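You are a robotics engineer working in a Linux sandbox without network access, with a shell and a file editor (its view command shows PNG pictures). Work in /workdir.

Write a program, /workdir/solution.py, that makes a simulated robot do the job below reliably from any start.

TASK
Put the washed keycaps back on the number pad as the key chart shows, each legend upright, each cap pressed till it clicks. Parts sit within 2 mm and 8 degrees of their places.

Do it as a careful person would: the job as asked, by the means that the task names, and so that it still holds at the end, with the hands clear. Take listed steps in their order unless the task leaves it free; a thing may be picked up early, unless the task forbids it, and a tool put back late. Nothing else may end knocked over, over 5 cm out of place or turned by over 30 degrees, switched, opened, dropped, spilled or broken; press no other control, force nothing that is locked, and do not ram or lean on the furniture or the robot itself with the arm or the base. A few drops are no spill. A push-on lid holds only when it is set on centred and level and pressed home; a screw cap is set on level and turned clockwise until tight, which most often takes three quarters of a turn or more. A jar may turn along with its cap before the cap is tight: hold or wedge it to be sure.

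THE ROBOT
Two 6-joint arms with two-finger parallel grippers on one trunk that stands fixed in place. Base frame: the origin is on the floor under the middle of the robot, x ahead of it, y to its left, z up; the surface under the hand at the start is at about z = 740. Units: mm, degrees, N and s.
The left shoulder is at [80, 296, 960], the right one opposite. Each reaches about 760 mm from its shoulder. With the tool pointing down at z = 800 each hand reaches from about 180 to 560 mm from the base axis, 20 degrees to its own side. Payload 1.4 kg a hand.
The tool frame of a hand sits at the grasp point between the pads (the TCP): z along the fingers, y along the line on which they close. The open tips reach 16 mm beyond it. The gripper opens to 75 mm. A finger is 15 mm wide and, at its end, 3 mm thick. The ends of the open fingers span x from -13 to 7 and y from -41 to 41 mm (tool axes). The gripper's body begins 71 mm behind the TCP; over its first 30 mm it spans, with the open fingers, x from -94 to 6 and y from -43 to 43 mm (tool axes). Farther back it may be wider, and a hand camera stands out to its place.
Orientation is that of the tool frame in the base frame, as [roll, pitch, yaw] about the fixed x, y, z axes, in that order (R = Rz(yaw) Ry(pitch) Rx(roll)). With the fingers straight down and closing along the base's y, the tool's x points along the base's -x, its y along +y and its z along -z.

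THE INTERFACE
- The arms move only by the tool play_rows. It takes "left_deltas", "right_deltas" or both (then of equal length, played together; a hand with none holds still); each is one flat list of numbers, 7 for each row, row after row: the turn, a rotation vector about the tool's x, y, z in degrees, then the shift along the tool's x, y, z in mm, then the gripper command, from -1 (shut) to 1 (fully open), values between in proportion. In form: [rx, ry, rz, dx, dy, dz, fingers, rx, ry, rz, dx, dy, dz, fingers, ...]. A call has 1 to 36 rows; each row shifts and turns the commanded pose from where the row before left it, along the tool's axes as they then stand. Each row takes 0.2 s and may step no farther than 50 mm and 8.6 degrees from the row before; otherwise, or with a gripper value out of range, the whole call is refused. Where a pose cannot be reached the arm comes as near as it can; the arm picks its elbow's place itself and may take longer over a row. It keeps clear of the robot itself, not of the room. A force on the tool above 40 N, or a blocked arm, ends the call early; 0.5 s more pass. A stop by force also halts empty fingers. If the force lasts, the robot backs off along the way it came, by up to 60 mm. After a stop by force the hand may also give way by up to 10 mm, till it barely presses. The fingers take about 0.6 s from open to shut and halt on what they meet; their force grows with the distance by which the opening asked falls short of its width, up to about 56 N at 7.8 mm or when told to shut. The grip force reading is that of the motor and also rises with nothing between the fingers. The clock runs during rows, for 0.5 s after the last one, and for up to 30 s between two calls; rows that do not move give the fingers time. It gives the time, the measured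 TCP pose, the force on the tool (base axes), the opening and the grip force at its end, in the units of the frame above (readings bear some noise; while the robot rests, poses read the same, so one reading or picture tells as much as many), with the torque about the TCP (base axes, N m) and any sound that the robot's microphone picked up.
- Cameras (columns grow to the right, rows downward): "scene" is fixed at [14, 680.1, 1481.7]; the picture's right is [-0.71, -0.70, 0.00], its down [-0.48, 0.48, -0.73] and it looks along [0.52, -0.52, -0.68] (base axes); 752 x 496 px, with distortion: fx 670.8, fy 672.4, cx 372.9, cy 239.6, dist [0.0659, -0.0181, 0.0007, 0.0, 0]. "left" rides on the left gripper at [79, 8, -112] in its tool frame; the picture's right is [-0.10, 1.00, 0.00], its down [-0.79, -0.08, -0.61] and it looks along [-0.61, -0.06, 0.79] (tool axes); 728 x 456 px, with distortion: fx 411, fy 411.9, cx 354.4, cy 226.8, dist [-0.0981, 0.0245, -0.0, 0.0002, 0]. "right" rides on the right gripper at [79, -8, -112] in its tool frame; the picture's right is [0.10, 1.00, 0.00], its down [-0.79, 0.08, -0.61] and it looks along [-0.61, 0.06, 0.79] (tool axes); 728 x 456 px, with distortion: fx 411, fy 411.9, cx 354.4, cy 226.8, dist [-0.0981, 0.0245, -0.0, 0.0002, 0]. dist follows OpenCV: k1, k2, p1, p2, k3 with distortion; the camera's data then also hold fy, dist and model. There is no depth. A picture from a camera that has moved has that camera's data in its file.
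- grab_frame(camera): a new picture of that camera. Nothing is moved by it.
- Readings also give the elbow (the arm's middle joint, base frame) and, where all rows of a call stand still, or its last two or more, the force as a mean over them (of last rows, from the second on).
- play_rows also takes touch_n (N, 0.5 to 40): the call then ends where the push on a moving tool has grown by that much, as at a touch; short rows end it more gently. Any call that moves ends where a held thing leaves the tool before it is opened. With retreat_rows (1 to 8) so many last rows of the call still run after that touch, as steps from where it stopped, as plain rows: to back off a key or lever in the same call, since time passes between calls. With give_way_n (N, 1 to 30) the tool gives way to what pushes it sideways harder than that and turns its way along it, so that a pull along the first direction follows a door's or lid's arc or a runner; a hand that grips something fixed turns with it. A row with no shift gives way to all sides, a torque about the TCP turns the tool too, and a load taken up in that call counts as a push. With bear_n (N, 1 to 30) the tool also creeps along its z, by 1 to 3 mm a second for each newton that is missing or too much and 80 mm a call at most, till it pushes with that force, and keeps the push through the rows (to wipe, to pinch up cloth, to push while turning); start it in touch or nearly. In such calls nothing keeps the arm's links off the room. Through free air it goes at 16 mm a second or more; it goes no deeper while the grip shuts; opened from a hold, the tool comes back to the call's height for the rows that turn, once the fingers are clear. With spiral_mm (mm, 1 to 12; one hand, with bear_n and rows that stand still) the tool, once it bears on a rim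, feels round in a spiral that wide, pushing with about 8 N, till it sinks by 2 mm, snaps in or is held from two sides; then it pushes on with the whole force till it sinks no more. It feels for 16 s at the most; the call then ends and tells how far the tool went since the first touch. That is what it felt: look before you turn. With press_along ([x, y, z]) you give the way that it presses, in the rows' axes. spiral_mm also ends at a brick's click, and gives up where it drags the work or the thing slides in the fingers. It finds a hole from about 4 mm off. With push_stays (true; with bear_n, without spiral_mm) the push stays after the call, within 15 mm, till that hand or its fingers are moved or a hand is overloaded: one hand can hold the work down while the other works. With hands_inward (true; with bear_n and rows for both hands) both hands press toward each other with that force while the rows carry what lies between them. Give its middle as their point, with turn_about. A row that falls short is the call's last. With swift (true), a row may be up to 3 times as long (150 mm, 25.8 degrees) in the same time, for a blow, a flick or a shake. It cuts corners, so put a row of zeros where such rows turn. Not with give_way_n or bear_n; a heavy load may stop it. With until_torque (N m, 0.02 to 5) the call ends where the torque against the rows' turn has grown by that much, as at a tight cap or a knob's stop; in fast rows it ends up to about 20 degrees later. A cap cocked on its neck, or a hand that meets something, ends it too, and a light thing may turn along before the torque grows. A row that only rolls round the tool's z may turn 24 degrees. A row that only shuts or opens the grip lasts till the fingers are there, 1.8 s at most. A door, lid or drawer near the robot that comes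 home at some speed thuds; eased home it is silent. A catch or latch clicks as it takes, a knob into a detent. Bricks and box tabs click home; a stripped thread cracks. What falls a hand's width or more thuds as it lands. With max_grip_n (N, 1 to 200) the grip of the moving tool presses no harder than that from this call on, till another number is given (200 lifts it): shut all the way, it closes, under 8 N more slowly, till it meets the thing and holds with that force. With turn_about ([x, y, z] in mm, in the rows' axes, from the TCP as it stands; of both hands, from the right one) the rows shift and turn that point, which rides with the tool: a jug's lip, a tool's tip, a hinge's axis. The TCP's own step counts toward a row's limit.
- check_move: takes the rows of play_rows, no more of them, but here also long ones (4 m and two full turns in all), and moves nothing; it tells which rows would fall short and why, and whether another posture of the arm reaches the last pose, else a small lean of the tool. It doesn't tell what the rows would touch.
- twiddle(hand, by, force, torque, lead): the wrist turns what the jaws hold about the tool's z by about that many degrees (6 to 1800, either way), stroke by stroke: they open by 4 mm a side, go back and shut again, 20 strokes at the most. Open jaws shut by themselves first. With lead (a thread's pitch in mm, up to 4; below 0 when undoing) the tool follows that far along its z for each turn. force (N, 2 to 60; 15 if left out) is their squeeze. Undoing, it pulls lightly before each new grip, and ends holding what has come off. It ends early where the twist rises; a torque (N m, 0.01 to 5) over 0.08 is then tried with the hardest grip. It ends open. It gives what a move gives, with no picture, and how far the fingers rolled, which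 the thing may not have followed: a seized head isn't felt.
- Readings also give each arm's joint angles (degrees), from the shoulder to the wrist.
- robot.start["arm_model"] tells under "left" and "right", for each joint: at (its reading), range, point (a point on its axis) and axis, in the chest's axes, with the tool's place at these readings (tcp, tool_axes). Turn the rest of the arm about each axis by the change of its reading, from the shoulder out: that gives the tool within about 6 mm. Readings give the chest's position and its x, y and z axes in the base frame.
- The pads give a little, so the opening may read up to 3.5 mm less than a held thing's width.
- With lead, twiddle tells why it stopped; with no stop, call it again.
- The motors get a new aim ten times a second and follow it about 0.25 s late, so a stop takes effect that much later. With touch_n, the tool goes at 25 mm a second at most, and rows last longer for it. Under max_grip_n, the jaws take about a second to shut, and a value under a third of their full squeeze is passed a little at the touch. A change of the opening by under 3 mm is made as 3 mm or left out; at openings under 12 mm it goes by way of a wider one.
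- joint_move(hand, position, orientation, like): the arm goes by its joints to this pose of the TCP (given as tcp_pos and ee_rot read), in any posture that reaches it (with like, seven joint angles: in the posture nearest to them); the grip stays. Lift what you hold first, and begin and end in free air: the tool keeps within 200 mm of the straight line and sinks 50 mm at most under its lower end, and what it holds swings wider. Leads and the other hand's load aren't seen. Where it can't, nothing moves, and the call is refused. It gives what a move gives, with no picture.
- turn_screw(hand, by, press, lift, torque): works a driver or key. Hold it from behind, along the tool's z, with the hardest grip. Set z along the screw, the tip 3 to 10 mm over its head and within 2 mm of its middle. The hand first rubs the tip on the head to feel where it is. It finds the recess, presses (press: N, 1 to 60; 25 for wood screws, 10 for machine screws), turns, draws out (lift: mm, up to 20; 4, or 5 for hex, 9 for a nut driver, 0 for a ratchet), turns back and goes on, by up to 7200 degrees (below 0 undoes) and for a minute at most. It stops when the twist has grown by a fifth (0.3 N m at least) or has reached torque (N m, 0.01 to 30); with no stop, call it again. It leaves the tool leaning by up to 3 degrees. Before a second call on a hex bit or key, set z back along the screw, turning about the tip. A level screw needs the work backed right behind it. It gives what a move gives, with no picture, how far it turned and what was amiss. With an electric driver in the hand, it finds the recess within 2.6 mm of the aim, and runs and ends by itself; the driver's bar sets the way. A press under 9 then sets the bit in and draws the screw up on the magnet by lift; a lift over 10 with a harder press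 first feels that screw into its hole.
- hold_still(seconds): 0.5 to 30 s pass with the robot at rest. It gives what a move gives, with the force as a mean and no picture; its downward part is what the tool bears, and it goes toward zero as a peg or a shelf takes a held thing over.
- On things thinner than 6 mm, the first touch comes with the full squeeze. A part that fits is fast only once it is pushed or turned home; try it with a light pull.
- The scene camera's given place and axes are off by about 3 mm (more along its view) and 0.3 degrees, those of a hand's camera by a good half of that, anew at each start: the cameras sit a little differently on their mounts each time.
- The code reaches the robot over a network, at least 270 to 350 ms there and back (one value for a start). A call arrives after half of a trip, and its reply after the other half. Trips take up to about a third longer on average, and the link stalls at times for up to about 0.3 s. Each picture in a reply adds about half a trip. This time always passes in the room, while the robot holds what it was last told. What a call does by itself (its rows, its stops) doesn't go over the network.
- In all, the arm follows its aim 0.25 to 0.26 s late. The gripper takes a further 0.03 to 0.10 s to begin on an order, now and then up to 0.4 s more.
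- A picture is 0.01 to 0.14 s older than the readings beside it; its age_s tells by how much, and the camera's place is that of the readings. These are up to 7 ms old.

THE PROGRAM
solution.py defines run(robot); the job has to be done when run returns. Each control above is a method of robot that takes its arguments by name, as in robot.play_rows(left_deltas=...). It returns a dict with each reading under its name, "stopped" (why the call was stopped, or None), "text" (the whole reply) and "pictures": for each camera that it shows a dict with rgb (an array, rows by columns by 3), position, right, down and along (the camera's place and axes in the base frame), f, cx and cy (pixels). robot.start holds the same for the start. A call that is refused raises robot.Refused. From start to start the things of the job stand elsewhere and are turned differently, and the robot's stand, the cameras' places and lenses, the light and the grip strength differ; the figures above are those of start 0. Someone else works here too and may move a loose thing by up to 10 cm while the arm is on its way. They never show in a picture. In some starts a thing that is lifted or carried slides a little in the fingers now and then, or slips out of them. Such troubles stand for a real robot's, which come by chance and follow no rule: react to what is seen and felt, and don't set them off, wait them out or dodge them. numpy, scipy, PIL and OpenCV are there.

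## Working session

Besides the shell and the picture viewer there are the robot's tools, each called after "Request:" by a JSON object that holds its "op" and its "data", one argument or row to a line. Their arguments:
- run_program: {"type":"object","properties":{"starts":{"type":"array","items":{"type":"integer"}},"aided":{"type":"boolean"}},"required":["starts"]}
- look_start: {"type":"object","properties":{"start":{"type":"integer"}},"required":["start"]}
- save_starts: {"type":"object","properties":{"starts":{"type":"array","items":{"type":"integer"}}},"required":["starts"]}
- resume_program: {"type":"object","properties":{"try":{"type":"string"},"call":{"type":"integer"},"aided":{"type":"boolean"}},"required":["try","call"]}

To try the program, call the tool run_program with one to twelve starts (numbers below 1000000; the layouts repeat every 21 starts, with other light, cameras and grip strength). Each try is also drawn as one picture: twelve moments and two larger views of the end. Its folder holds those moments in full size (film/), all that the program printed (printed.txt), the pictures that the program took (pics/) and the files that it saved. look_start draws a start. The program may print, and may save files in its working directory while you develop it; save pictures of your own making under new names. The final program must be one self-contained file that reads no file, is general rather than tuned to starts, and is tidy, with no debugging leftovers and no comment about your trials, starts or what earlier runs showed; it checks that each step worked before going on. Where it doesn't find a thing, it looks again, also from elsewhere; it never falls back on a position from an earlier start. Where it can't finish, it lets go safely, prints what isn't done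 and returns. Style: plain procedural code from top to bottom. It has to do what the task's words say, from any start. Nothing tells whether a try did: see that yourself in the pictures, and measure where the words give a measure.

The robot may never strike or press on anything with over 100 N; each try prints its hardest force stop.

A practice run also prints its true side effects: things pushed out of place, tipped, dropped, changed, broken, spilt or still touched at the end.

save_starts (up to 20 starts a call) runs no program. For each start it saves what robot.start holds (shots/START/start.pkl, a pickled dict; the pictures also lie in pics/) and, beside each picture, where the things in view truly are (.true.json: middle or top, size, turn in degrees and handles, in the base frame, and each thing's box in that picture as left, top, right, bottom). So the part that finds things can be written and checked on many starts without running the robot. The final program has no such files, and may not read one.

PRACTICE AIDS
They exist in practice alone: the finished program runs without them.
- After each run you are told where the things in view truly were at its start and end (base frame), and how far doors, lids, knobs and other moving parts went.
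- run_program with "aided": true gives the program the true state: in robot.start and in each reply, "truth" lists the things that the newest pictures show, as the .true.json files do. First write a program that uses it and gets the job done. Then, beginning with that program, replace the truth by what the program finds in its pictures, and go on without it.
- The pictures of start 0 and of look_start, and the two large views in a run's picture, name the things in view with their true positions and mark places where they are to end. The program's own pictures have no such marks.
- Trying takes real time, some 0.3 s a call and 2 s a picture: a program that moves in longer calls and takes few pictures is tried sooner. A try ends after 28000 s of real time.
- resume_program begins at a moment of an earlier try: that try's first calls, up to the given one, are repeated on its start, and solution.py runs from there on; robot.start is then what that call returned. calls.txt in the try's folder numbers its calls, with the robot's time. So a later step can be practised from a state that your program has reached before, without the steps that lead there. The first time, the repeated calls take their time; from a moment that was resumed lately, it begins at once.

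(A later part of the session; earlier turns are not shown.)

```bash
cd /workdir; cat src/g_plan.py
```

```text
# ---------------------------------------------------------------- planning

JOINT_LOW = np.array([-100, -60, 28, -82, 25, -112])
JOINT_HIGH = np.array([100, 112, 165, 82, 155, 112])
TRUNK_X = 205
GRIP_HEIGHT, LOW_GRIP, FINGER_WIDTH = 9.0, 6.0, 11.7
WALL = 1000


def cells(points):
    return np.clip(((points[..., :2] - MAP[0, 0, :2]) / CELL).round().astype(int), 0, np.array(MAP.shape[:2]) - 1)


def height_map(solids):
    heights = np.zeros(MAP.shape[:2], np.float32)
    for solid in sorted(solids, key=lambda solid: solid[:, 2].max()):
        outline = cv2.convexHull(cells(solid)[:, ::-1].astype(np.int32))
        cv2.fillConvexPoly(heights, outline, solid[:, 2].max() - TABLE_Z)
    return heights


def obstacles(margin, without=None):
    """A map of how high things stand on the table. Wide areas at the back where no mat was seen count as walls."""
    pad = pad_pose()
    unseen = ~S.bare & (MAP[..., 0] > 600) & (norm(MAP - pad[:3, 3], axis=2) > 80)
    walls = cv2.morphologyEx(unseen.astype(np.uint8), cv2.MORPH_OPEN, np.ones((25, 25), np.uint8))
    solids = [model_of(cap, cap.T)[0][0] for cap in S.caps if cap is not without]
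    solids += [apply(pad, block((5, 0), (63, 47), (63, 47), 0, PLATE_Z)),
               apply(pad, block((0, 0), (48, 38), (48, 38), 0, SEAT_Z + CAP_HEIGHT))]
    disc = lambda radius: cv2.getStructuringElement(cv2.MORPH_ELLIPSE, (2 * round(radius / CELL) + 1,) * 2)
    return cv2.dilate(height_map(solids), disc(margin)), cv2.dilate(walls, disc(12))


def along_edges(solids):
    solids = np.asarray(solids)
    parts = np.linspace(0, 1, 6)[:, None, None, None]
    return (solids[:, EDGES[:, 0]] * parts + solids[:, EDGES[:, 1]] * (1 - parts)).reshape(-1, 3)


@cache
def hand_points(hand, opening):
    """Points on the fingers, the gripper's body, the wrist and the camera, in the tool frame."""
    return along_edges([*gripper_model(opening)[0][:4], block((-44, 0), (50, 48), (50, 48), -101, -62),
                        block((-44, 0), 36, 36, -190, -101), apply(pose(MOUNT[hand]), block((0, 0), 23, 23, -25, 2))])


def clearance(points, room):
    """How far the lowest of these points stays above what is under it. The wall at the back leans away."""
    heights, walls = room
    above = points[:, 2] - TABLE_Z
    if walls[tuple(cells(points - np.outer(above, (0.25, 0, 0))).T)].any():
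        return -WALL
    return (above - heights[tuple(cells(points).T)]).min()


def strain(hand, T):
    """How awkward the arm's posture is with the tool at T; infinite where it cannot get there."""
    q = inverse(hand, T)
    if (q > JOINT_LOW - 15).all() and (q < JOINT_HIGH + 15).all():
        q = joints_for(hand, T)
    if (q < JOINT_LOW).any() or (q > JOINT_HIGH).any() or (forward(hand, q)[0] @ S.mount[hand])[0, 3] < TRUNK_X:
        return np.inf
    return np.square([q[5] / 90, (q[4] - 90) / 45, max(55 - q[2], 0) / 12, max(abs(q[3]) - 60, 0) / 20]).sum()


def wide_opening(cap, turned):
    return round(np.ptp(model_of(cap, flat(0, 0, -turned))[0][..., 1]) + 17)


def heel(tilt):
    """How far the fingers' other corners lie below their tips when the tool leans inwards."""
    return FINGER_WIDTH * np.sin(np.radians(max(-tilt, 0)))


def new_grasp(hand, turned, tilt, cost=0, ahead=0, direct=False, release=None):
    """A direct grasp holds the cap high, to seat it; others hold it low, to move it or roll it by a change of tilt."""
    low = ahead - 6 * (1 - tilt / 45), LOW_GRIP + heel(tilt)
    grip = flat(0, 0, turned, 0) @ grip_pose(tilt, *((0, GRIP_HEIGHT) if direct else low))
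    return SimpleNamespace(hand=hand, turned=turned, tilt=tilt, cost=cost, grip=grip, direct=direct, release=release)


def seating_grasps(key, turns=(0,)):
    """The grasps with which a cap can be set on this key's stem, easiest first."""
    found = []
    for hand, tilt in product(HANDS, (20, 24, 28, 32, 36)):
        cost = strain(hand, pad_pose() @ seat(key) @ grip_pose(tilt, 0, GRIP_HEIGHT)) + abs(tilt - 28) / 10
        found += [new_grasp(hand, turned, tilt, cost, direct=True) for turned in turns if cost < np.inf]
    return sorted(found, key=lambda grasp: grasp.cost)


def rolling_grasps(cap, hand):
    """Groups of grasps by which a tipped cap can be rolled a quarter turn towards standing upright."""
    forwards, backwards = ((45, -28), (41, -30), (36, -35)), ((-28, 45), (-24, 46), (-18, 48))
    ways = [(0, forwards), (180, backwards)]
    if cap.roll == ON_TOP:
        ways = product(range(0, 360, symmetry(cap.kind, cap.roll)), (forwards, backwards))
    return [[new_grasp(hand, turned, tilt, i / 2, release=release) for i, (tilt, release) in enumerate(tilts)]
            for turned, tilts in ways]


def moving_grasps(skews, aheads, hand):
    """Groups of grasps by which a cap can be moved; one that stands askew is turned as the fingers close."""
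    return [[new_grasp(hand, turned + skew, tilt, 3 + abs(tilt - 22) / 15 + abs(skew) / 10 + abs(ahead) / 4, ahead)
             for tilt, skew, ahead in product((-20, -8, 4, 12, 20, 28, 35, 41, 45, 48), skews, aheads)]
            for turned in (0, 90, 180, 270)]


def easiest(cap, T, room, grasps):
    """The easiest of these grasps by which the cap, standing at T, can be taken. Those tried before count less."""
    best = None
    for grasp in grasps:
        tried = S.tries[cap.key, grasp.hand, grasp.turned, grasp.tilt]
        cost = grasp.cost + strain(grasp.hand, T @ grasp.grip) + 1.5 * tried
        if cost < (np.inf if best is None else best.cost):
            sight = np.linspace(TIP, MOUNT[grasp.hand][3:], 20)
            points = np.r_[hand_points(grasp.hand, wide_opening(cap, grasp.turned)), sight]
            if clearance(apply(T @ grasp.grip, points), room) > 4:
                best = SimpleNamespace(**dict(vars(grasp), cost=cost))
    return best


def rolled(cap, grip, tilt):
    """The tool's pose over the place on which it sets the cap down, if it changes to this tilt."""
    if tilt is None:
        return grip
    T = grip_pose(tilt, 0, 0)
    corners = model_of(cap, T @ inv(grip))[0][0]
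    return shift(*-corners[:, :2].mean(0), max(-corners[:, 2].min(), heel(tilt) + 2)) @ T


def set_down_place(cap, hand, grip, room, release):
    """The cost and the pose of a free place for a cap held with this grip, from which it can best be taken next."""
    seating = seating_grasps(cap.key, upright_turns(cap)) if cap.key else []
    grip, then = rolled(cap, grip, release), seating[0] if seating else new_grasp(hand, 0, 45)
    free = cv2.distanceTransform((room[0] == 0).astype(np.uint8), cv2.DIST_L2, 3) * CELL * S.bare
    options = []
    for spot in np.array(list(product(range(270, 500, 30), range(-120, 440, 30))), float):
        wide = free[tuple(cells(spot))] - extra_size(cap.kind).max()
        cost = (norm(spot - cap.T[:2, 3]) + norm(spot - pad_pose()[:2, 3])) / 200 + max(35 - wide, 0) / 8
        for T in (flat(*spot, yaw) for yaw in range(0, 360, 20) if wide > 20):
            q = inverse(hand, T @ grip)
            if (q > JOINT_LOW + 5).all() and (q < JOINT_HIGH - 5).all():
                after = inverse(then.hand, T @ then.grip)
                beyond = np.maximum(JOINT_LOW + 10 - after, after - JOINT_HIGH + 10).max()
                options.append((cost + (q[5] / 90) ** 2 + (after[5] / 90) ** 2 + (10 if beyond > 0 else 0)
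                                + (max(60 - min(q[2], after[2]), 0) / 12) ** 2, T))
    best = np.inf, None
    for cost, T in sorted(options, key=lambda option: option[0])[:200]:
        if cost > best[0]:
            break
        if strain(hand, T @ grip) < np.inf and clearance(apply(T @ grip, hand_points(hand, 54)), room) > 1:
            best = min(best, (cost + (0 if easiest(cap, T, room, [then]) else 10), T), key=lambda option: option[0])
    return best


def best_grasp(cap):
    """The grasp that takes the cap straight to its stem or, failing that, to a better place or way up on the mat."""
    room = obstacles(4, cap)
    best = easiest(cap, cap.T, room, seating_grasps(cap.key, upright_turns(cap)) if cap.key else [])
    if best is not None and best.cost < 6:
        return best
    stages = [partial(rolling_grasps, cap)] if cap.roll else []
    stages += [partial(moving_grasps, [0], [0]), partial(moving_grasps, (0, 14, -14, 28, -28), (0, 4, -3))]
    for stage in stages:
        for grasp in (easiest(cap, cap.T, room, group) for hand in HANDS for group in stage(hand)):
            if grasp is not None:
                grasp.cost += set_down_place(cap, grasp.hand, squared(grasp.grip), room, grasp.release)[0]
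                best = grasp if grasp.cost < (np.inf if best is None else best.cost) else best
        if best is not None:
            return best
    return None


def heading_to(hand, place):
    x, y = place[:2] - arm_base(hand)[:2]
    return np.degrees(np.arctan2(y, x))


def best_rake(cap):
    """For a cap too far out to be gripped: a hand, and a pose of its shut fingers on the cap's far edge."""
    room, options = obstacles(4, cap), []
    tilts = (30, 40, 50, 55, 60, 63)
    for hand, skew, side, tilt, beyond in product(HANDS, (0, 20, -20), (90, -90), tilts, (20, 16, 12, 8, 4)):
        along = flat(*cap.T[:2, 3], heading_to(hand, cap.T[:3, 3]) + skew)
        R = turn((0, 180 - tilt, 0)) @ turn((0, 0, side))
        T, way = along @ frame(R, (beyond, 0, 11) - R @ (0, 0, TIP[2])), -45 * along[:3, 0]
        cost = strain(hand, T) + tilt / 30 + abs(skew) / 20 + (20 - beyond) * 0.7
        if cost < np.inf and cap.T[0, 3] > 400:
            lane = np.r_[apply(T, hand_points(hand, 0)), apply(along, [(0, y, 4) for y in (-9, 0, 9)])]
            sight = np.linspace(apply(along, (0, 0, 4)), apply(T, MOUNT[hand][3:]) + (0, 0, 40), 20)
            if clearance(np.vstack([sight] + [lane + way * part for part in np.linspace(0, 1, 5)]), room) > 2:
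                options.append(SimpleNamespace(cost=cost, hand=hand, T=T, way=way))
    return min(options, key=lambda option: option.cost, default=None)


def best_pinch(points):
    """A grasp of the thing that covers these points on the pad, with the fingertips just over the stems and keys."""
    heights = cv2.dilate(height_map(placed(pad_pose(), pad_model(S.seated))[0]), np.ones((3, 3), np.uint8))
    room, options = (np.maximum(heights, 3), obstacles(4)[1]), []
    for hand, yaw, tilt in product(HANDS, range(0, 360, 15), (8, 20)):
        along = flat(*points[:, :2].mean(0), yaw)
        T, width = along @ grip_pose(tilt, -5, 0), np.ptp(points @ along[:3, 1])
        opening = min(round(width) + 22, 70)
        floor = -min(clearance(apply(T, hand_points(hand, w)), room) for w in range(opening, int(width) - 12, -5))
        T = shift(0, 0, floor + 1.5) @ T
        cost = strain(hand, T) + floor / 2 + width / 2 + tilt / 10 + 3 * S.tries[hand, yaw // 45]
        options.append(SimpleNamespace(cost=cost, hand=hand, yaw=yaw, tilt=tilt, T=T, opening=opening))
    return min((option for option in options if option.cost < 100), key=lambda option: option.cost, default=None)


def close_view(place, hands=HANDS):
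    """A hand and a pose from which its camera sees a place on the table closely and steeply."""
    options = []
    for hand, tilt in product(hands, (8, -8, 20, 32)):
        T = flat(*place[:2], heading_to(hand, place)) @ grip_pose(tilt, -25 - 2.5 * (tilt - 8), 70)
        if clearance(apply(T, hand_points(hand, 75)), obstacles(4)) > 0:
            options.append((strain(hand, T) / 3 + abs(tilt - 8) / 6 + (hand in S.parked), hand, T))
    return min([(np.inf, None, None)] + options, key=lambda option: option[0])[1:]


def way_to(hand, T):
    """Joint angles that lead to a pose over all obstacles, drawing the hand in where the wall is near."""
    ends, (heights, walls) = [S.joints[hand], joints_for(hand, T)], obstacles(14)
    room = np.maximum(heights, CAP_HEIGHT), walls
    points = hand_points(hand, round(S.opening[hand] or S.reading[hand + "_width"]))
    if S.held is not None:
        points = np.r_[points, along_edges(model_of(S.held, inv(S.held.grip))[0])]
    for radius in (np.inf, 540, 470, 400):
        stops = list(ends)
        for q in ends:
            tool = pose_at(hand, q)
            out = (tool[:3, 3] - arm_base(hand)) * (1, 1, 0)
            if norm(out) > radius:
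                stops.insert(-1, joints_for(hand, shift(*out * (radius / norm(out) - 1)) @ tool))
        path = stops[:1]
        for start, end in zip(stops, stops[1:]):
            path += eased(start, end, int((abs(end - start) / (4, 4, 5, 5, 6, 7)).max()) + 2)
        gaps = np.array([clearance(apply(pose_at(hand, q), points), room) for q in path])
        if gaps[1:-1].min() > -WALL:
            break
    lifts = maximum_filter1d(np.where(gaps > -WALL, np.maximum(12 - gaps, 0), 0), 5)
    path = [q + (0, lift / forward(hand, q)[1][5, 1], 0, 0, 0, 0) for q, lift in zip(path, lifts)]
    return path + ends[1:]


def go(hand, T):
    renew_aim(hand)
    S.trim, path = np.zeros(6), way_to(hand, T)
    play(hand, path)
    print("      went", S.read[hand][:3, 3] - forward(hand, path[-1])[0][:3, 3], S.joints[hand] - path[-1])  #DEV


def travel(hand, T, opening=None):
    """Bring a hand to a pose, with the other one out of the way."""
    for other in set(HANDS) - {hand} - S.parked:
        park(other)
    if opening is not None:
        S.opening[hand] = opening
    go(hand, T)


def over_table(hand, heading, radius, tilt, height):
    return flat(*arm_base(hand)[:2], heading) @ shift(radius, 0, 0) @ grip_pose(tilt, 0, height)


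def park(hand):
    go(hand, over_table(hand, 35 if hand == "left" else -35, 280, 0, 200))
    S.parked.add(hand)
```

```bash
cd /workdir; cat src/h_act.py src/i_run.py
```

```text
# ---------------------------------------------------------------- searching the table

def search_area():
    radius = np.min([norm((COARSE - arm_base(hand))[..., :2], axis=2) for hand in HANDS], axis=0)
    return 1.0 * ((radius < 760) & (COARSE[..., 0] > 220) & (abs(COARSE[..., 1] - 80) < 500))


def survey_views():
    """Poses from which to look over the table, and how well each shows each part of it."""
    views = []
    for hand in HANDS:
        picture, mount = S.robot.start["pictures"][hand], pose(MOUNT[hand])
        shown = ~outline_mask(picture, apply(inv(mount), gripper_model(75)[0]), 15)
        shown = np.pad(shown[20:-20, 20:-20], 20)
        for inward in range(-24, 41, 8):
            for radius, tilt in ((280, -15), (400, -5), (485, 14), (500, 28)):
                T = over_table(hand, -inward if hand == "left" else inward, radius, tilt, 115)
                points = apply(inv(T @ mount), COARSE)
                sharpness = np.clip((470 - norm(points, axis=2)) / 200, 0, 1)
                views.append(SimpleNamespace(hand=hand, T=T, shows=sampled(picture, shown, points) * sharpness))
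    return views


def views_in_reach():
    return [view for view in S.views if strain(view.hand, view.T) < np.inf]


def look_from(view):
    travel(view.hand, view.T, 75)
    look(view.hand)
    S.unknown *= 1 - 0.85 * view.shows


def look_at(hand, place):
    """Look from where this hand sees a place on the table best."""
    near = norm(COARSE[..., :2] - place, axis=2) < 90
    look_from(max((view for view in views_in_reach() if view.hand == hand), key=lambda view: view.shows[near].sum()))


def explore():
    """Look where most is still unknown; False if no view would show much."""
    def worth(view):
        return (view.shows * S.unknown).sum() * (0.6 if view.hand in S.parked else 1)

    view = max(views_in_reach(), key=lambda view: worth(view) / (800 + norm((view.T - S.read[view.hand])[:3, 3])))
    print("EXPLORE", view.hand, view.T[:3, 3], "worth %.0f" % worth(view), "caps", len(S.caps))  #DEV
    if worth(view) < 12:
        return False
    look_from(view)
    return True


def find_pad():
    """Look for the pad: first where it was last seen, or else in the middle of the table."""
    place = pad_pose()[:2, 3] if S.state[PAD_STATE].any() else COARSE[S.unknown > 0][:, :2].mean(0)
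    look_at("left", place)
    S.unknown[norm(COARSE[..., :2] - place, axis=2) < 200] += 0 if S.pad_found else 1
    while not S.pad_found and explore():
        pass


def look_closely(place, hands=HANDS):
    hand, T = close_view(place, hands)
    if hand is None:
        return None
    travel(hand, T, 75)
    return look(hand)


def view_pad(hand):
    """Look at the whole pad from above. Gives the picture if the pad was found in it."""
    picture = look_closely(pad_pose()[:3, 3], [hand])
    return None if S.pad_seen is None else picture


def find_caps_missing():
    while sum(cap.distance < 450 for cap in S.caps) < len(KEYS) - len(S.seated) and explore():
        pass


def survey():
    """Find the pad with both hands' cameras, and note how it looks."""
    find_pad()
    for hand in ("left", "right") if S.pad_found else ():
        picture = view_pad(hand)
        if picture is not None and S.pad_before is None:
            S.pad_before = pad_from_above(hand, picture)


# ---------------------------------------------------------------- handling a cap

def holding(hand):
    """Is the cap still between the fingers? If not, lift them clear and have it looked for."""
    if S.held is not None and (S.reading[hand + "_width"] < 9 or "left the tool" in S.reading["text"]):
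        print("   DROPPED", S.held.key, true_of_key(S.held.key))  #DEV
        S.held.T = tool_pose(hand) @ shift(*TIP)
        S.mislaid, S.held = S.held, None
        lose(S.mislaid, S.mislaid.T)
        rise(hand, 25)
    return S.held is not None


def hover_over(cap, grasp):
    """Look at a cap from just above until it is clear how to take it. Gives that grasp."""
    for _ in range(3):
        print("  hover", cap.key, grasp.hand, grasp.turned, grasp.tilt, "cost %.1f" % grasp.cost, cap.T[:2, 3], "yaw %.0f" % yaw_of(cap.T), cap.roll, grasp.release)  #DEV
        S.tries[cap.key, grasp.hand, grasp.turned, grasp.tilt] += 1
        travel(grasp.hand, shift(0, 0, 32) @ cap.T @ grasp.grip, wide_opening(cap, grasp.turned))
        key, turns = cap.key, set(upright_turns(cap))
        look(grasp.hand)
        if is_listed(cap) and cap.seen is None and not cap.roll:
            lose(cap, cap.T)
        if not is_listed(cap) or cap.key != key:
            return None
        if turns == set(upright_turns(cap)) and easiest(cap, cap.T, obstacles(3, cap), [grasp]):
            return grasp
        grasp = best_grasp(cap)
        if grasp is None:
            break
    return None


def is_held_high(cap):
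    """Is the cap held level and so high on its sides that the fingers will fit between the keys?"""
    ahead, aside, height = apply(cap.grip, TIP)
    return cap.seen is not None and 7.8 < height < 10.2 and abs(ahead + aside) < 3 and abs(cap.grip[2, 1]) < 0.1


def pick(cap, grasp):
    """Take a cap from the mat, checking in pictures where the fingers stand and then how they hold it."""
    hand, along, lift, excess = grasp.hand, flat(0, 0, grasp.turned, 0), 0, 0
    opening, aim = wide_opening(cap, grasp.turned), apply(inv(along) @ grasp.grip, TIP)
    tolerance = (1.3, 1.5, 0.6) if grasp.direct else (1.6, 1.8, 1.1)
    for attempt in range(7):
        reach(hand, shift(0, 0, lift - excess) @ cap.T @ grasp.grip, 9, tolerance)
        look(hand)
        if cap.roll and cap.seen is None:
            cap.seen = inv(camera_pose(hand)) @ cap.T
        if not is_listed(cap) or cap.seen is None:
            break
        lift = np.clip((camera_pose(hand) @ cap.seen)[2, 3] - TABLE_Z, -4, 4)
        tip = apply(inv(S.mount[hand] @ cap.seen @ along), TIP)
        twist = wrap(yaw_of(inv(cap.T @ along) @ tool_pose(hand)) - 180)
        print("  at cap", tip - aim, "twist %.1f lift %.1f" % (twist, lift))  #DEV
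        miss = np.r_[tip - aim + (0, 0, excess), twist] / ((2, 2.2, 0.9, 4) if grasp.direct else (2.5, 2.7, 1.9, 5))
        if abs(miss).max() > 1 + 0.1 * attempt:
            continue
        send(hand, [0], max_grip_n=FIRM)
        if S.reading[hand + "_width"] > 9:
            R = (inv(cap.T @ along) @ tool_pose(hand))[:3, :3]
            cap.grip, cap.mark = squared(along @ frame(R, tip - R @ TIP)), None
            print("  GRIP h %.1f felt %.1f" % (tip[2], felt_height(hand, cap)), S.reading[hand + "_finger_force"])  #DEV
            see_held(hand, snapshot(hand), cap, [own_gripper(hand)])
            if attempt > 4 or cap.roll or (is_held_high(cap) if grasp.direct else felt_height(hand, cap) < 10):
                forget(cap)
                S.held = cap
                break
            excess = np.clip(0.7 * (felt_height(hand, cap) - tip[2]), -1.5, 1.5)
        send(hand, [opening])
    rise(hand, 22)
    if cap.roll and is_listed(cap):
        lose(cap, cap.T)
    return holding(hand)


def let_go(hand, opening):
    send(hand, [min(opening, 75)])
    S.held, S.opening[hand] = None, S.reading[hand + "_width"]
    rise(hand, 30)


def set_down(hand, release=None):
    """Stand the held cap on a free place of the mat, turned for the next grasp; with a new tilt, roll it over."""
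    cap = S.held
    for _ in range(3):
        place = set_down_place(cap, hand, cap.grip, obstacles(4), release)[1]
        if place is None:
            place, release = cap.T, None
        print("  set down", cap.key, hand, place[:2, 3], "yaw %.0f" % yaw_of(place), release)  #DEV
        travel(hand, shift(0, 0, 22) @ place @ rolled(cap, cap.grip, release))
        if not holding(hand):
            return
        look(hand)
        if all(norm((other.T - place)[:2, 3]) > 30 for other in S.caps):
            break
    lower(hand, place @ rolled(cap, cap.grip, release), 6)
    if not holding(hand):
        return
    ease_off(hand)
    let_go(hand, S.reading[hand + "_width"] + 22)
    if cap.roll:
        lose(cap, place)
        look_closely(place[:3, 3])
    else:
        cap.T, cap.distance = place, 200
        S.caps.append(cap)


def rake(cap, way):
    """Draw a cap that is too far out to be gripped nearer, pressing lightly on it with the shut fingers."""
    for height in (45, 30):
        print("  RAKE", cap.key, way.hand, "cost %.1f" % way.cost, cap.T[:2, 3], apply(way.T, TIP), way.T[:3, 2], true_of_key(cap.key))  #DEV
        travel(way.hand, shift(0, 0, height) @ way.T, 0)
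        look(way.hand)
        hand, way = way.hand, best_rake(cap) if is_listed(cap) else None
        if way is None or way.hand != hand:
            return
    reach(hand, shift(0, 0, 14) @ way.T, 10, (2, 2, 4))
    lower(hand, way.T, 6)
    steps = [way.way * part - (0, 0, min(8 + 50 * part, 18)) for part in np.linspace(0.06, 1, 13)]
    play(hand, [joints_for(hand, shift(*step) @ way.T) for step in steps])
    rise(hand, 35)
    lose(cap, cap.T)
    look_closely(cap.T[:3, 3] + way.way)


# ---------------------------------------------------------------- seating a cap

def is_due(key):
    """Each row is filled from the right, because between two seated caps the opening fingers would jam."""
    return all(other in S.seated or S.tries[other] >= MOST_TRIES for other, (row, column) in CHART.items()
               if column < CHART[key][1] and abs(row - CHART[key][0]) < 1)


def can_seat(hand):
    """If the held cap is known for sure and held so that this hand can seat it, turn its frame upright."""
    cap = S.held
    if not (cap.key and is_due(cap.key) and is_held_high(cap) and is_sure(cap) and S.pad_found):
        return False
    for turned in upright_turns(cap):
        grip = flat(0, 0, -turned, 0) @ cap.grip
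        if abs(wrap(yaw_of(grip) - 180)) < 20 and strain(hand, pad_pose() @ seat(cap.key) @ grip) < np.inf:
            cap.grip, cap.doubt = grip, np.roll(cap.doubt, -turned // 90, axis=1)
            cap.T, cap.mark = cap.T @ flat(0, 0, turned, 0), turn((0, 0, -turned))[:2, :2] @ cap.mark
            return True
    return False


def off_seat(hand):
    """How the held cap is turned and shifted from its seat in the last picture."""
    off = six(inv(S.held.grip @ S.mount[hand] @ S.pad_seen @ seat(S.held.key)))
    print("  off seat", off, "F", S.reading[hand + "_force"], true_of_key(S.held.key))  #DEV
    return off


def sees_pad(hand, pressing=False):
    """Look, and tell whether the pad was found. A pressing arm bends, so nothing is learnt about it then."""
    known = S.state, S.doubt.copy()
    look(hand)
    if pressing:
        S.state, S.doubt = known
    return S.pad_seen is not None


def takes_stem(key, off):
    """Under a light push, has the cap sunk as deep as only its socket allows? Distance is hard to see."""
    ray = inv(S.pad_seen @ seat(key))[:3, 3]
    ray, miss = ray / norm(ray), off[3:] + (0, 0, 2.0)
    return abs(miss @ ray) < 3 and norm(np.cross(miss, ray)) < 1.3


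def click(hand):
    """Press harder and harder until a click is heard."""
    for force in (14, 20, 27):
        if not S.clicked and not S.reading["stopped"]:
            push(hand, force)
            print("  pushed", force, S.clicked)  #DEV


def seat_cap(hand):
    """Set the held cap on its stem and press it till it clicks.

    If it misses, the next descent allows for that. It stays in the hand if it may have been twisted by a neighbour."""
    cap, aim, lead = S.held, np.array([-0.2, 0]), np.array([-0.7, 0])
    above = lambda place, height: pad_pose() @ shift(*place, height) @ seat(cap.key) @ cap.grip
    travel(hand, above(aim, 25))
    mishap(hand)  #DEV
    if holding(hand):
        look(hand)
    S.clicked = False
    for attempt in range(7):
        if not holding(hand) or not can_seat(hand):
            return
        reach(hand, above(aim, 16), 7, (0.8, 0.7, 2))
        off = off_seat(hand) if holding(hand) and sees_pad(hand) else None
        if (off is None or not is_held_high(cap) or norm(off[3:5] - aim) > 1.1 + 0.12 * attempt
                or norm(off[:3]) > 4 + 0.3 * attempt):
            continue
        lower(hand, above(lead, 0), 7, FIRM)
        off = off_seat(hand) if not S.clicked and holding(hand) and sees_pad(hand, pressing=True) else None
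        on_stem = off is not None and takes_stem(cap.key, off)
        if on_stem and SKIP_CLICK:  #DEV
            ease_off(hand); let_go(hand, max(S.reading[hand + "_width"], 13) + 3.3)  #DEV
            cap.T, S.mislaid = pad_pose(), cap; S.tries["mislaid"] = 0  #DEV
            return  #DEV
        if on_stem:
            click(hand)
        ease_off(hand)
        if on_stem or S.clicked:
            let_go(hand, max(S.reading[hand + "_width"], 13) + 3.3)
            cap.T, S.mislaid = pad_pose(), None if S.clicked else cap
            return confirm(hand, cap) if S.clicked else None
        print("  NOT SEATED")  #DEV
        if holding(hand):
            rise(hand, 24)
        if off is None or off[5] > 4:
            return
        lead = lead - np.clip(0.35 * off[3:5], -0.8, 0.8)


def confirm(hand, cap):
    """Check from above that a pressed cap stands on its stem, and note how the pad looks with it."""
    S.seated.add(cap.key)
    S.silent = S.silent - {cap.key} if S.clicked else S.silent | {cap.key}
    picture = view_pad(hand)
    print("  SEATED", cap.key, picture is not None and sits_on_stem(picture, cap.key), "clicked", S.clicked, S.match, true_of_key(cap.key))  #DEV
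    if picture is None:
        S.pad_before = None
    elif sits_on_stem(picture, cap.key) or S.clicked and not stem_shows(picture, cap.key):
        S.pad_before = pad_from_above(hand, picture)
    else:
        S.seated.remove(cap.key)
        S.mislaid = cap


def press_from_above(cap):
    """Click a cap that sits loosely on its stem, with the shut fingers. Off its middle they would only tilt it."""
    grasp, lead, S.clicked = seating_grasps(cap.key)[0], np.array([-1.2, 0]), False
    hand, pressing = grasp.hand, grip_pose(grasp.tilt, 0, CAP_HEIGHT)
    above = lambda height: pad_pose() @ shift(*lead, height) @ seat(cap.key) @ pressing
    travel(hand, above(22), 0)
    for attempt in range(6):
        for _ in range(2):
            look(hand)
            reach(hand, above(9), 7, (1, 1, 2))
        lower(hand, above(0), 7)
        if sees_pad(hand, pressing=True):
            miss = apply(inv(S.mount[hand] @ S.pad_seen @ seat(cap.key)), TIP)[:2]
            print("  tip at", miss, lead, true_of_key(cap.key))  #DEV
            lead = lead - np.clip(0.6 * miss, -2, 2)
            if norm(miss) < 1.8 + 0.2 * attempt:
                click(hand)
        ease_off(hand)
        rise(hand, 20)
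        if S.clicked:
            break
    print("  PRESSED", cap.key, S.clicked, attempt)  #DEV
    confirm(hand, cap)


def lift_off(cap, pinch):
    """Take a stray cap off the pad and lay it on the mat."""
    hand = pinch.hand
    print("  PINCH", hand, pinch.yaw, pinch.tilt, pinch.opening, apply(pinch.T, TIP), true_of_key(cap.key))  #DEV
    S.tries[hand, pinch.yaw // 45] += 1
    on_pad = inv(pad_pose()) @ pinch.T
    travel(hand, shift(0, 0, 22) @ pinch.T, pinch.opening)
    look(hand)
    reach(hand, pad_pose() @ on_pad, 20, (2, 2, 0.8))
    send(hand, [0] * 4, max_grip_n=GENTLE)
    S.held = new_cap(cap.kind, ON_SIDE, pad_pose())
    S.held.grip, S.held.mark = grip_pose(pinch.tilt, -5, 14), None
    if holding(hand):
        rise(hand, 25)
    if holding(hand):
        set_down(hand)


def recover():
    """Deal with a cap that left the hand unseated: on its stem, elsewhere on the pad, or on the mat."""
    hand = S.pad_before.hand if S.pad_before else "left"
    picture = view_pad(hand)
    cap, S.mislaid = S.mislaid, None
    S.tries["mislaid"] += 1
    for key in keys_to_do() if picture else ():
        if sits_on_stem(picture, key):
            cap.key = key
            return press_from_above(cap)
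    points = stray_points(pad_from_above(hand, picture), S.pad_before) if picture and S.pad_before else None
    pinch = None if points is None else best_pinch(points)
    if pinch is not None:
        return lift_off(cap, pinch)
    lose(cap, cap.T)
    look_closely(cap.T[:3, 3])


# ---------------------------------------------------------------- the job

ORDER = (None, "-", "*", "/", "Num", "+", "9", "8", "7", "6", "5", "4", "Enter", "3", "2", "1", ".", "0")
MOST_TRIES = 16


def handle(cap, grasp):
    """Take a cap and seat it; if it cannot be seated yet, stand it on a better place."""
    print("CAP", cap.key, "time %.0f" % S.reading["time_s"], true_of_key(cap.key))  #DEV
    grasp = hover_over(cap, grasp)
    if grasp is not None and pick(cap, grasp) and can_seat(grasp.hand):
        seat_cap(grasp.hand)
    if S.held is not None:
        set_down(grasp.hand, grasp.release)


def move_next_cap():
    """Do the next thing that brings a cap nearer to its stem, tipped caps first. False if nothing can be done."""
    name_caps()
    caps = [cap for cap in S.caps if (cap.key or cap.roll) and S.tries[cap.key] < MOST_TRIES * (1 if cap.key else 3)]
    blocked = []
    for cap in sorted(caps, key=lambda cap: ORDER.index(cap.key)):
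        if cap.key and not is_due(cap.key) and all(gap(cap.T, other.T) > 60 for other in blocked):
            continue
        key, grasp = cap.key, best_grasp(cap) if cap.steep or not cap.roll else None
        if grasp is not None:
            handle(cap, grasp)
        elif not cap.steep:
            print("  closer look for", cap.key, cap.roll, cap.T[:2, 3])  #DEV
            look_closely(cap.T[:3, 3])
            cap.steep = True
        elif (way := best_rake(cap)) is not None:
            rake(cap, way)
        else:
            print("  no grasp for", cap.key, cap.roll, cap.T[:2, 3])  #DEV
            blocked.append(cap)
            continue
        S.tries[key] += 1
        return True
    return False


def keys_to_do():
    return [key for key in KEYS if key not in S.seated and S.tries[key] < MOST_TRIES]


def work():
    """Seat the caps one by one. When none can be taken, search pad and table anew; at last do without those missing."""
    searches = 0
    while keys_to_do():
        checkpoint()  #DEV
        if len(S.seated) >= STOP_AFTER:  #DEV
            break  #DEV
        if not S.pad_found:
            find_pad()
        if S.pad_found and S.mislaid is not None and S.tries["mislaid"] < 25:
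            recover()
            continue
        find_caps_missing()
        if S.pad_found and move_next_cap() or explore():
            continue
        searches += 1
        if searches < 3:
            S.unknown, S.mislaid = search_area(), new_cap(keys_to_do()[0], UPRIGHT, pad_pose())
        else:
            S.tries.update({key: MOST_TRIES for key in keys_to_do() if is_due(key)})



def inspect_pad():
    """Check each legend on the finished pad, with the other hand's camera too if need be. Bare stems are done again."""
    S.doubtful = set(S.seated)
    for hand in sorted(HANDS, key=lambda hand: hand in S.parked):
        picture = view_pad(hand) if S.doubtful else None
        if picture is not None:
            S.doubtful = {key for key in S.doubtful if not sits_on_stem(picture, key)}
            S.seated -= {key for key in S.doubtful if stem_shows(picture, key)}


def clear_hands():
    """Put down what is still held, and take both hands away."""
    for hand in set(HANDS) - S.parked:
        renew_aim(hand)
        if holding(hand):
            set_down(hand)
        elif S.opening[hand] == 0:
            let_go(hand, S.reading[hand + "_width"] + 4)
        park(hand)


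def run(robot):
    begin(robot)
    for hand in HANDS:
        calibrate(hand, developed(robot.start["pictures"][hand]))
    for _ in range(3):
        try:
            survey()
            work()
            inspect_pad()
        except Exception as error:
            print("Interrupted:", repr(error))
            print(__import__("traceback").format_exc())  #DEV
            S.fresh = dict.fromkeys(HANDS, 0)
        clear_hands()
        if not keys_to_do():
            break
    print(f"{len(S.seated)} of {len(KEYS)} caps are on their stems.")
    for note, keys in (("Not put back:", set(KEYS) - S.seated), ("Pressed, but no click heard:", S.silent & S.seated),
                       ("Legend not made out at the end:", S.doubtful & S.seated)):
        if keys:
            print(note, *sorted(keys))
```

```bash
cd /workdir; cat src/b_edges.py src/d_see.py
```

```text
# ---------------------------------------------------------------- solid models

EDGES = np.array([(0, 1), (1, 2), (2, 3), (3, 0), (4, 5), (5, 6), (6, 7), (7, 4), (0, 4), (1, 5), (2, 6), (3, 7)])
FACES = np.array([(0, 1, 5), (1, 2, 6), (2, 3, 7), (3, 0, 4), (4, 5, 6), (0, 2, 1)])


def block(middle, foot, top, z0, z1):
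    """The eight corners of a tapered block with the given half sizes at foot and top."""
    signs = np.array([(1, 1), (-1, 1), (-1, -1), (1, -1)])
    return np.r_[np.c_[signs * foot + middle, [z0] * 4], np.c_[signs * top + middle, [z1] * 4]]


def colour_of(key):
    return ORANGE if key == "Enter" else DARK if key in ("Num", "/", "*", "-", "+") else LIGHT


def extra_size(key):
    return np.array([key in ("+", "Enter"), key == "0"]) * PITCH / 2


def cap_corners(key):
    return block((0, 0), 9 + extra_size(key), 6.87 + extra_size(key), 0, CAP_HEIGHT)


def resting(key, roll):
    """The pose of a cap that rests at the origin, rolled backwards by so much about its longer axis."""
    R = turn((0, -roll, 0)) @ turn((0, 0, 90 if roll and extra_size(key)[0] else 0))
    corners = cap_corners(key) @ R.T
    return frame(R, -np.r_[corners[:, :2].mean(0), corners[:, 2].min()])


def cap_model(key, roll=0):
    colour = DARK_TIPPED if roll and colour_of(key) == DARK else colour_of(key)
    return apply(resting(key, roll), cap_corners(key))[None], np.array([colour])


def symmetry(key, roll):
    """The least turn on the table after which a cap's outline is the same."""
    return 360 if roll % 180 else 180 if extra_size(key).any() else 90


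def seat(key):
    return shift(*np.multiply(CHART[key], PITCH), SEAT_Z)


def pad_model(seated):
    solids = [block((5.27, 0), (62, 46.13), (62, 46.13), 2, PLATE_Z - 0.8),
              block((0, 0), (48.62, 39.05), (48.62, 39.05), PLATE_Z - 0.02, PLATE_Z)]
    colours = [CASE, PLATE]
    for key in CHART:
        at = seat(key)[:2, 3]
        solids.append(block(at, 6.96, 5.32, PLATE_Z, PLATE_Z + 4.67))
        solids.append(block(at, (2.6, 3.35), (2.6, 3.35), PLATE_Z + 4.67, PLATE_Z + 8.04))
        colours += [BLACK, RED]
        if key in seated:
            solids.append(apply(seat(key), cap_corners(key)))
            colours.append(colour_of(key))
        else:
            solids += [block(at, half, half, PLATE_Z + 8.04, STEM_TOP) for half in ((1.95, 0.55), (0.55, 1.95))]
            colours += [RED, RED]
    return np.array(solids), np.array(colours)


TIP = np.array([6.4, 0, 15.0])
FINGER_SECTIONS = ((6.4, -5.3, 2.75, 14.8), (6.2, -25.4, 7.56, -11.3), (7, -42.8, 23.95, -53.2))


def gripper_model(width):
    """Both fingers and the gripper's body, in the tool frame."""
    solids = []
    for inner in (-width / 2 - 1e-3, width / 2 + 1e-3):
        rings = [[(front, inner, z), (back, inner, z),
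                  (back, inner + np.sign(inner) * thick, z), (front, inner + np.sign(inner) * thick, z)]
                 for front, back, thick, z in FINGER_SECTIONS]
        solids += [rings[1] + rings[0], rings[2] + rings[1]]
    half = (50, 62)
    solids.append(block((-44, 0), half, half, -85, -57))
    return np.array(solids, float), np.full(5, FINGER)


def placed(T, model):
    return apply(T, model[0]), model[1]


def joined(models):
    return np.concatenate([m[0] for m in models]), np.concatenate([m[1] for m in models])


# ---------------------------------------------------------------- fitting models to a picture

def contrast(a, b):
    """The direction of the change of colour from b to a; against the mat, without what shading would give."""
    change, other = COLOURS[a] - COLOURS[b], a + b - MAT
    if MAT in (a, b) and other != FINGER:
        shaded = COLOURS[MAT if other in (LIGHT, ORANGE) else other]
        part = 1 if other in (LIGHT, ORANGE, DARK_TIPPED) else 0.85
        change = change - part * shaded * (change @ shaded) / (shaded @ shaded)
    return change / max(norm(change), 1)


CONTRAST = np.array([[contrast(a, b) for b in range(len(COLOURS))] for a in range(len(COLOURS))])


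def project(picture, points):
    x, y = points[..., 0] / points[..., 2], points[..., 1] / points[..., 2]
    k1, k2, p1, p2, k3 = picture["dist"]
    r = x * x + y * y
    return np.stack([picture["f"] * (x * k + 2 * p1 * x * y + p2 * (r + 2 * x * x)) + picture["cx"],
                     picture["fy"] * (y * k + p1 * (r + 2 * y * y) + 2 * p2 * x * y) + picture["cy"]], -1)


def rays(picture, pixels):
    K = np.array([[picture["f"], 0, picture["cx"]], [0, picture["fy"], picture["cy"]], [0, 0, 1]])
    plain = cv2.undistortPoints(np.asarray(pixels, float).reshape(-1, 1, 2), K, np.asarray(picture["dist"], float))
    return np.c_[plain[:, 0], np.ones(len(plain))]


def cast(solids, directions):
    """For each ray from the camera: the depth, solid and face that it meets first."""
    a, b, c = (solids[:, FACES[:, i]] for i in range(3))
    normals = np.cross(b - a, c - a)
    normals *= np.sign((normals * (a - solids.mean(1)[:, None])).sum(2))[..., None]
    offsets = (normals * a).sum(2)
    outline = solids[..., :2] / np.maximum(solids[..., 2:], 1)
    depth, solid, face = np.full(len(directions), 1e9), np.full(len(directions), -1), np.zeros(len(directions), int)
    x, y = directions[:, 0], directions[:, 1]
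    for i, (low, high) in enumerate(zip(outline.min(1), outline.max(1))):
        k = np.nonzero((x >= low[0]) & (x <= high[0]) & (y >= low[1]) & (y <= high[1]))[0]
        slope = directions[k] @ normals[i].T
        t = offsets[i] / np.where(abs(slope) < 1e-9, 1e-9, slope)
        entry = np.where(slope < 0, t, 0)
        first = entry.max(1)
        hit = (first < np.where(slope >= 0, t, 1e9).min(1)) & (first < depth[k])
        depth[k[hit]], solid[k[hit]], face[k[hit]] = first[hit], i, entry.argmax(1)[hit]
    return depth, solid, face


def edge_points(picture, scene, count, spacing=3.0):
    """Points on the visible edges of the scene's first solids, their normals, and the change of colour across."""
    solids, colours = scene
    starts, ends = (solids[:count, EDGES[:, i]].reshape(-1, 3) for i in range(2))
    across = ends / ends[:, 2:] - starts / starts[:, 2:]
    length = norm(across, axis=1) * picture["f"] * (np.minimum(starts[:, 2], ends[:, 2]) > 20)
    n = np.clip((length - 2) // spacing, 0, 150).astype(int)
    edge = np.repeat(np.arange(len(n)), n)
    part = (np.arange(len(edge)) - np.repeat(np.cumsum(n) - n, n) + 1) / (n[edge] + 1)
    points = starts[edge] + (ends - starts)[edge] * part[:, None]
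    normals = across[edge][:, [1, 0, 2]] * (-1, 1, 0) / norm(across[edge], axis=1)[:, None]
    directions, pixels = points / points[:, 2:], project(picture, points)
    size = np.array(picture["rgb"].shape[1::-1])
    inside = ((pixels > 4) & (pixels < size - 5) & (abs(directions[:, :2]) < 1.2)).all(1)
    points, normals, directions = points[inside], normals[inside], directions[inside]
    probes = [directions + normals * offset / picture["f"] for offset in (0, 0.3, -0.3, 1.6, -1.6)]
    depth, solid, _ = (a.reshape(5, -1) for a in cast(solids, np.vstack(probes)))
    seen = np.r_[colours, MAT][solid]
    good = (depth[0] > points[:, 2] - 0.3) & (seen[1] == seen[3]) & (seen[2] == seen[4]) & (seen[1] != seen[2])
    return points[good], normals[good], CONTRAST[seen[1], seen[2]][good]


def find_edges(picture, points, normals, change, span):
    """Search across each model edge for the picture's edge: its place, direction and weight."""
    pixels = project(picture, points)
    normals = project(picture, points + normals * 0.01) - pixels
    normals /= norm(normals, axis=1)[:, None]
    steps = np.arange(-span - 2, span + 2.01, 0.25)
    line = (pixels[:, None] + normals[:, None] * steps[:, None]).astype(np.float32)
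    values = cv2.remap(picture["rgb"], line[..., 0], line[..., 1], cv2.INTER_CUBIC, borderMode=cv2.BORDER_REPLICATE)
    profile = np.einsum("nsc,nc->ns", values, change)
    slope = gaussian_filter1d(profile, 2.5, axis=1, order=1) * 4
    i, k = np.arange(len(slope)), 8 + (slope * np.exp(-0.5 * (steps / (1.5 * span)) ** 2))[:, 8:-8].argmax(1)
    for _ in range(2):
        k = k + np.where(slope[i, k + 1] > slope[i, k], 1, np.where(slope[i, k - 1] > slope[i, k], -1, 0))
    before, peak, after = slope[i, k - 1], slope[i, k], slope[i, k + 1]
    offset = steps[k] + np.clip(0.5 * (before - after) / np.minimum(before - 2 * peak + after, -1e-6), -1, 1) / 4
    weight = np.minimum(peak / 10, 1) * ((peak > 2.5) & (peak >= before) & (peak >= after))
    return pixels + normals * offset[:, None], normals, weight


def slid(picture, T, model, others, span):
    """Slide a model across the picture, by up to so many pixels, to where its edges match best."""
    points, normals, change = edge_points(picture, joined([placed(T, model)] + others), len(model[0]), 5.0)
    if len(points) < 10:
        return T
    smooth = cv2.GaussianBlur(picture["rgb"], (0, 0), 1.2)
    steps = np.arange(-span, span + 0.1, 1.5)
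    moves = np.dstack(np.meshgrid(steps, steps)).reshape(-1, 2)
    pixels = project(picture, points)[:, None] + moves
    ahead, behind = (cv2.remap(smooth, (pixels + side * normals[:, None, :2]).astype(np.float32), None,
                               cv2.INTER_LINEAR, borderMode=cv2.BORDER_REPLICATE) for side in (1.5, -1.5))
    match = np.tanh(np.einsum("nsc,nc->ns", ahead - behind, change) / 25).mean(0)
    return shift(*moves[match.argmax()] * points[:, 2].mean() / picture["f"], 0) @ T


def fit(picture, T, model, others, spread, spans=(6, 4, 2, 2)):
    """Refine a model's pose T in the camera's frame by its edges.

    spread is how far T may be off, about and along the model's own axes. Gives the pose,
    the information that the picture holds on it, and the share and count of matching edges."""
    guess, prior = T, np.diag(1 / np.square(np.array(spread, float)))
    for span in spans:
        points, normals, change = edge_points(picture, joined([placed(T, model)] + others), len(model[0]))
        if len(points) < 10:
            return SimpleNamespace(T=guess, information=np.zeros((6, 6)), share=0.0, count=0, points=0)
        found, normals, strength = find_edges(picture, points, normals, change, span)
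        points = apply(inv(T), points)
        pixels = project(picture, apply(T, points))
        J = np.stack([((project(picture, apply(T @ pose(d / 100), points)) - pixels) * normals).sum(1) * 100
                      for d in np.eye(6)], 1)
        for _ in range(4):
            error = ((found - project(picture, apply(T, points))) * normals).sum(1)
            weight = strength / (1 + (4 * error / span) ** 2)
            information = J.T @ (J * weight[:, None])
            T = T @ pose(np.linalg.solve(information + prior, J.T @ (weight * error) + prior @ six(inv(T) @ guess)))
    good = (strength > 0) & (abs(error) < 0.8)
    if DEBUG:  #DEV
        picture.setdefault("marks", []).append((found - normals * error[:, None], good))  #DEV
    return SimpleNamespace(T=T, information=information, share=good.mean(), count=int(good.sum()), points=len(good))


# ---------------------------------------------------------------- finding things

def developed(picture):
    """A copy of the picture with its colours balanced on the green mat, and a mask of what is not mat."""
    rgb = picture["rgb"].astype(np.float32)
    smooth = cv2.GaussianBlur(rgb, (0, 0), 1.0)
    logs = np.log(smooth + 3)
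    hue = logs[..., 1:2] - logs[..., ::2]
    green = (hue[..., 0] > 0.2) & (hue.sum(2) > 0.5) & (hue[..., 1] > 0.05)
    if not green.any():
        green[:] = True
    mask = (np.median(hue[green], axis=0) - hue > (0.16, 0.2)).any(2).astype(np.uint8)
    for operation in (cv2.MORPH_OPEN, cv2.MORPH_CLOSE):
        mask = cv2.morphologyEx(mask, operation, np.ones((3, 3), np.uint8))
    gain = COLOURS[MAT] / np.maximum(np.median(smooth[green], axis=0), 1)
    return dict(picture, rgb=rgb * gain.astype(np.float32), things=mask > 0)


def snapshot(hand):
    reply = S.robot.grab_frame(camera=hand)
    picture = developed(reply["pictures"][hand])
    keep(hand, picture, reply)  #DEV
    return picture


def own_gripper(hand):
    return placed(inv(S.mount[hand]), gripper_model(S.reading[hand + "_width"]))


def calibrate(hand, picture):
    """Find how the camera truly sits on the hand, from the outline of the open fingers."""
    solids, colours = gripper_model(S.reading[hand + "_width"])
    given = inv(pose(MOUNT[hand]))
    seen = fit(picture, given, (solids[:4], colours[:4]), [placed(given, (solids[4:], colours[4:]))],
               (0.1, 0.1, 0.1, 4, 4, 4), (12, 8, 5, 3, 2, 2))
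    if seen.count > S.calibrated[hand]:
        S.mount[hand], S.calibrated[hand] = inv(seen.T), seen.count


def outline_mask(picture, solids, margin=0):
    mask = np.zeros(picture["rgb"].shape[:2], np.uint8)
    for solid in solids:
        line = solid[EDGES[:, 0]] + (solid[EDGES[:, 1]] - solid[EDGES[:, 0]]) * np.linspace(0, 1, 5)[:, None, None]
        line = line[line[..., 2] > 5]
        line = line[(abs(line[:, :2]) < 1.6 * line[:, 2:]).all(1)]
        if len(line) > 2:
            hull = cv2.convexHull((project(picture, line) * 16).round().astype(np.int32))
            cv2.fillConvexPoly(mask, hull, 1, shift=4)
    return cv2.dilate(mask, np.ones((2 * margin + 1,) * 2, np.uint8)) > 0


def on_plane(picture, camera, pixel, z):
    direction = camera[:3, :3] @ rays(picture, pixel)[0]
    return camera[:3, 3] + direction * (z - camera[2, 3]) / min(direction[2], -0.05)


def sampled(picture, image, points):
    """The image at points given in the camera's frame; zero where they are out of view."""
    ahead = (abs(points[..., :2]) < 1.3 * points[..., 2:]).all(-1)
    pixels = np.where(ahead[..., None], project(picture, np.where(ahead[..., None], points, 1)), -9)
    return cv2.remap(np.asarray(image, np.float32), pixels.astype(np.float32), None, cv2.INTER_LINEAR)


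def search_pad(hand, picture, front):
    """Look for the pad anywhere in the picture, by comparing its drawn likeness with a view from above."""
    camera, model = camera_pose(hand), pad_model(S.seated)
    step, level = 1.5, TABLE_Z + 20
    x, y = np.meshgrid(np.arange(250, 800, step), np.arange(-250, 450, step), indexing="ij")
    points = apply(inv(camera), np.dstack([x, y, np.full_like(x, level)]))
    known = sampled(picture, ~outline_mask(picture, joined(front)[0], 5), points)[..., None] > 0.99
    view = (sampled(picture, picture["rgb"] / COLOURS[MAT], points) - 1) * known
    view = cv2.GaussianBlur(np.clip(view, -1, 1.2), (0, 0), 1.2)
    near = np.dstack([*np.meshgrid(*[np.arange(-60, 61) * step] * 2, indexing="ij"), np.zeros((121, 121))])
    guesses = []
    for yaw in range(-30, 31, 6):
        place = np.array([520, 100, level])
        for _ in range(2):
            directions = apply(inv(camera), place + near).reshape(-1, 3)
            solids = placed(inv(camera) @ flat(*place[:2], yaw), model)[0]
            hit = cast(solids, directions / np.maximum(directions[:, 2:], 1))[1]
            drawn = (COLOURS[np.r_[model[1], MAT][hit]] / COLOURS[MAT] - 1).reshape(121, 121, 3)
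            drawn = cv2.GaussianBlur(drawn.astype(np.float32), (0, 0), 1.2)
            match = cv2.matchTemplate(view, drawn, cv2.TM_CCORR_NORMED)
            i, j = np.unravel_index(np.nan_to_num(match).argmax(), match.shape)
            place = np.array([x[i + 60, 0], y[0, j + 60], level])
        guesses.append((match[i, j], flat(*place[:2], yaw)))
    guesses.sort(key=lambda guess: -guess[0])
    fits = [fit(picture, inv(camera) @ T, model, front, (6, 6, 6, 15, 15, 15), (8, 6, 4, 3, 2, 2))
            for _, T in guesses[:3]]
    return max(fits, key=lambda seen: seen.share * seen.count)


def farther(T, distance):
    return shift(*T[:3, 3] * distance / norm(T[:3, 3])) @ T


def fit_cap(picture, T, kind, roll, others, spread):
    """Fit a cap by its edges. Pale caps look a little larger, and so nearer, than they are; dark ones smaller."""
    nearer = -1.2 if colour_of(kind) == DARK else 1.15
    seen = fit(picture, farther(T, -nearer), cap_model(kind, roll), others, spread, (4, 3, 2, 2))
    seen.T, seen.kind, seen.roll = farther(seen.T, nearer), kind, roll
    return seen


def kinds_like(pixels):
    """A key of each shape that comes in the colour of these pixels."""
    red, _, blue = np.median(pixels, axis=0)
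    if blue < 0.75 * red:
        return ["Enter"]
    red, _, blue = np.median(pixels[pixels.sum(1) >= np.percentile(pixels.sum(1), 55)], axis=0)
    return ["1", "0"] if blue < 1.055 * red else ["-", "+"]


def fit_patch(picture, camera, patch, hidden, front, roll):
    """Fit a cap that lies this way up to a patch of the picture that is of about a cap's size."""
    pixels = np.argwhere(patch)
    middle, (top, left), (bottom, right) = pixels.mean(0)[::-1], np.maximum(pixels.min(0) - 30, 0), pixels.max(0) + 30
    part, shown = patch[top:bottom, left:right], ~hidden[top:bottom, left:right]
    tries = []
    for kind in kinds_like(picture["rgb"][patch]):
        corners = cap_model(kind, roll)[0][0]
        place = on_plane(picture, camera, middle, TABLE_Z + corners[:, 2].mean())
        for yaw in range(0, symmetry(kind, roll), 10):
            T = flat(*place[:2], yaw)
            hull = cv2.convexHull(project(picture, apply(inv(camera) @ T, corners)).astype(np.float32))
            moments = cv2.moments(hull)
            centre = np.array([moments["m10"], moments["m01"]]) / moments["m00"]
            T[:2, 3] += (place - on_plane(picture, camera, centre, place[2]))[:2]
            drawn = np.zeros(part.shape, np.uint8)
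            cv2.fillConvexPoly(drawn, ((hull + middle - centre - (left, top)) * 16).astype(np.int32), 1, shift=4)
            both = drawn[part].sum()
            tries.append((both / (len(pixels) + drawn[shown].sum() - both), kind, T))
    tries.sort(key=lambda t: -t[0])
    other_ways = [t for t in tries if abs(wrap(yaw_of(t[2]) - yaw_of(tries[0][2]))) > 45 and roll == ON_SIDE]
    fits = []
    for overlap, kind, T in tries[:1] + other_ways[:1]:
        fits.append(fit_cap(picture, inv(camera) @ T, kind, roll, front, (1.5, 1.5, 10, 5, 5, 5)))
        fits[-1].overlap = overlap
    return max(fits, key=merit)


def merit(seen):
    return seen.share + 2 * seen.overlap


def find_caps(hand, picture, front):
    """Fit a cap to each cap-sized patch on the mat; front lists the models of what else is in view."""
    camera, hidden = camera_pose(hand), outline_mask(picture, joined(front)[0], 4)
    rim = np.pad(hidden[3:-3, 3:-3], 3, constant_values=True)
    rim = cv2.dilate(rim.astype(np.uint8), np.ones((3, 3), np.uint8)) > 0
    count, labels, stats, middles = cv2.connectedComponentsWithStats((picture["things"] & ~hidden).astype(np.uint8))
    found = []
    for i in range(1, count):
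        distance = apply(inv(camera), on_plane(picture, camera, middles[i], TABLE_Z + 6))[2]
        if not 150 < stats[i, 4] * (distance / picture["f"]) ** 2 < 1500 or distance > 450:
            continue
        patch = labels == i
        whole = rim[patch].sum() < 0.8 * np.sqrt(stats[i, 4])
        seen = fit_patch(picture, camera, patch, hidden, front, UPRIGHT)
        if whole and norm(seen.T[:3, 3]) < 340 and read_legend(top_face(picture, seen.T, seen.kind), seen.kind) is None:
            seen = max([seen] + [fit_patch(picture, camera, patch, hidden, front, roll) for roll in (ON_SIDE, ON_TOP)],
                       key=merit)
        seen.whole = whole and seen.overlap > 0.7
        if seen.overlap > 0.6 and seen.share > 0.5 or whole and seen.overlap > 0.75:
            found.append(seen)
    return found
```

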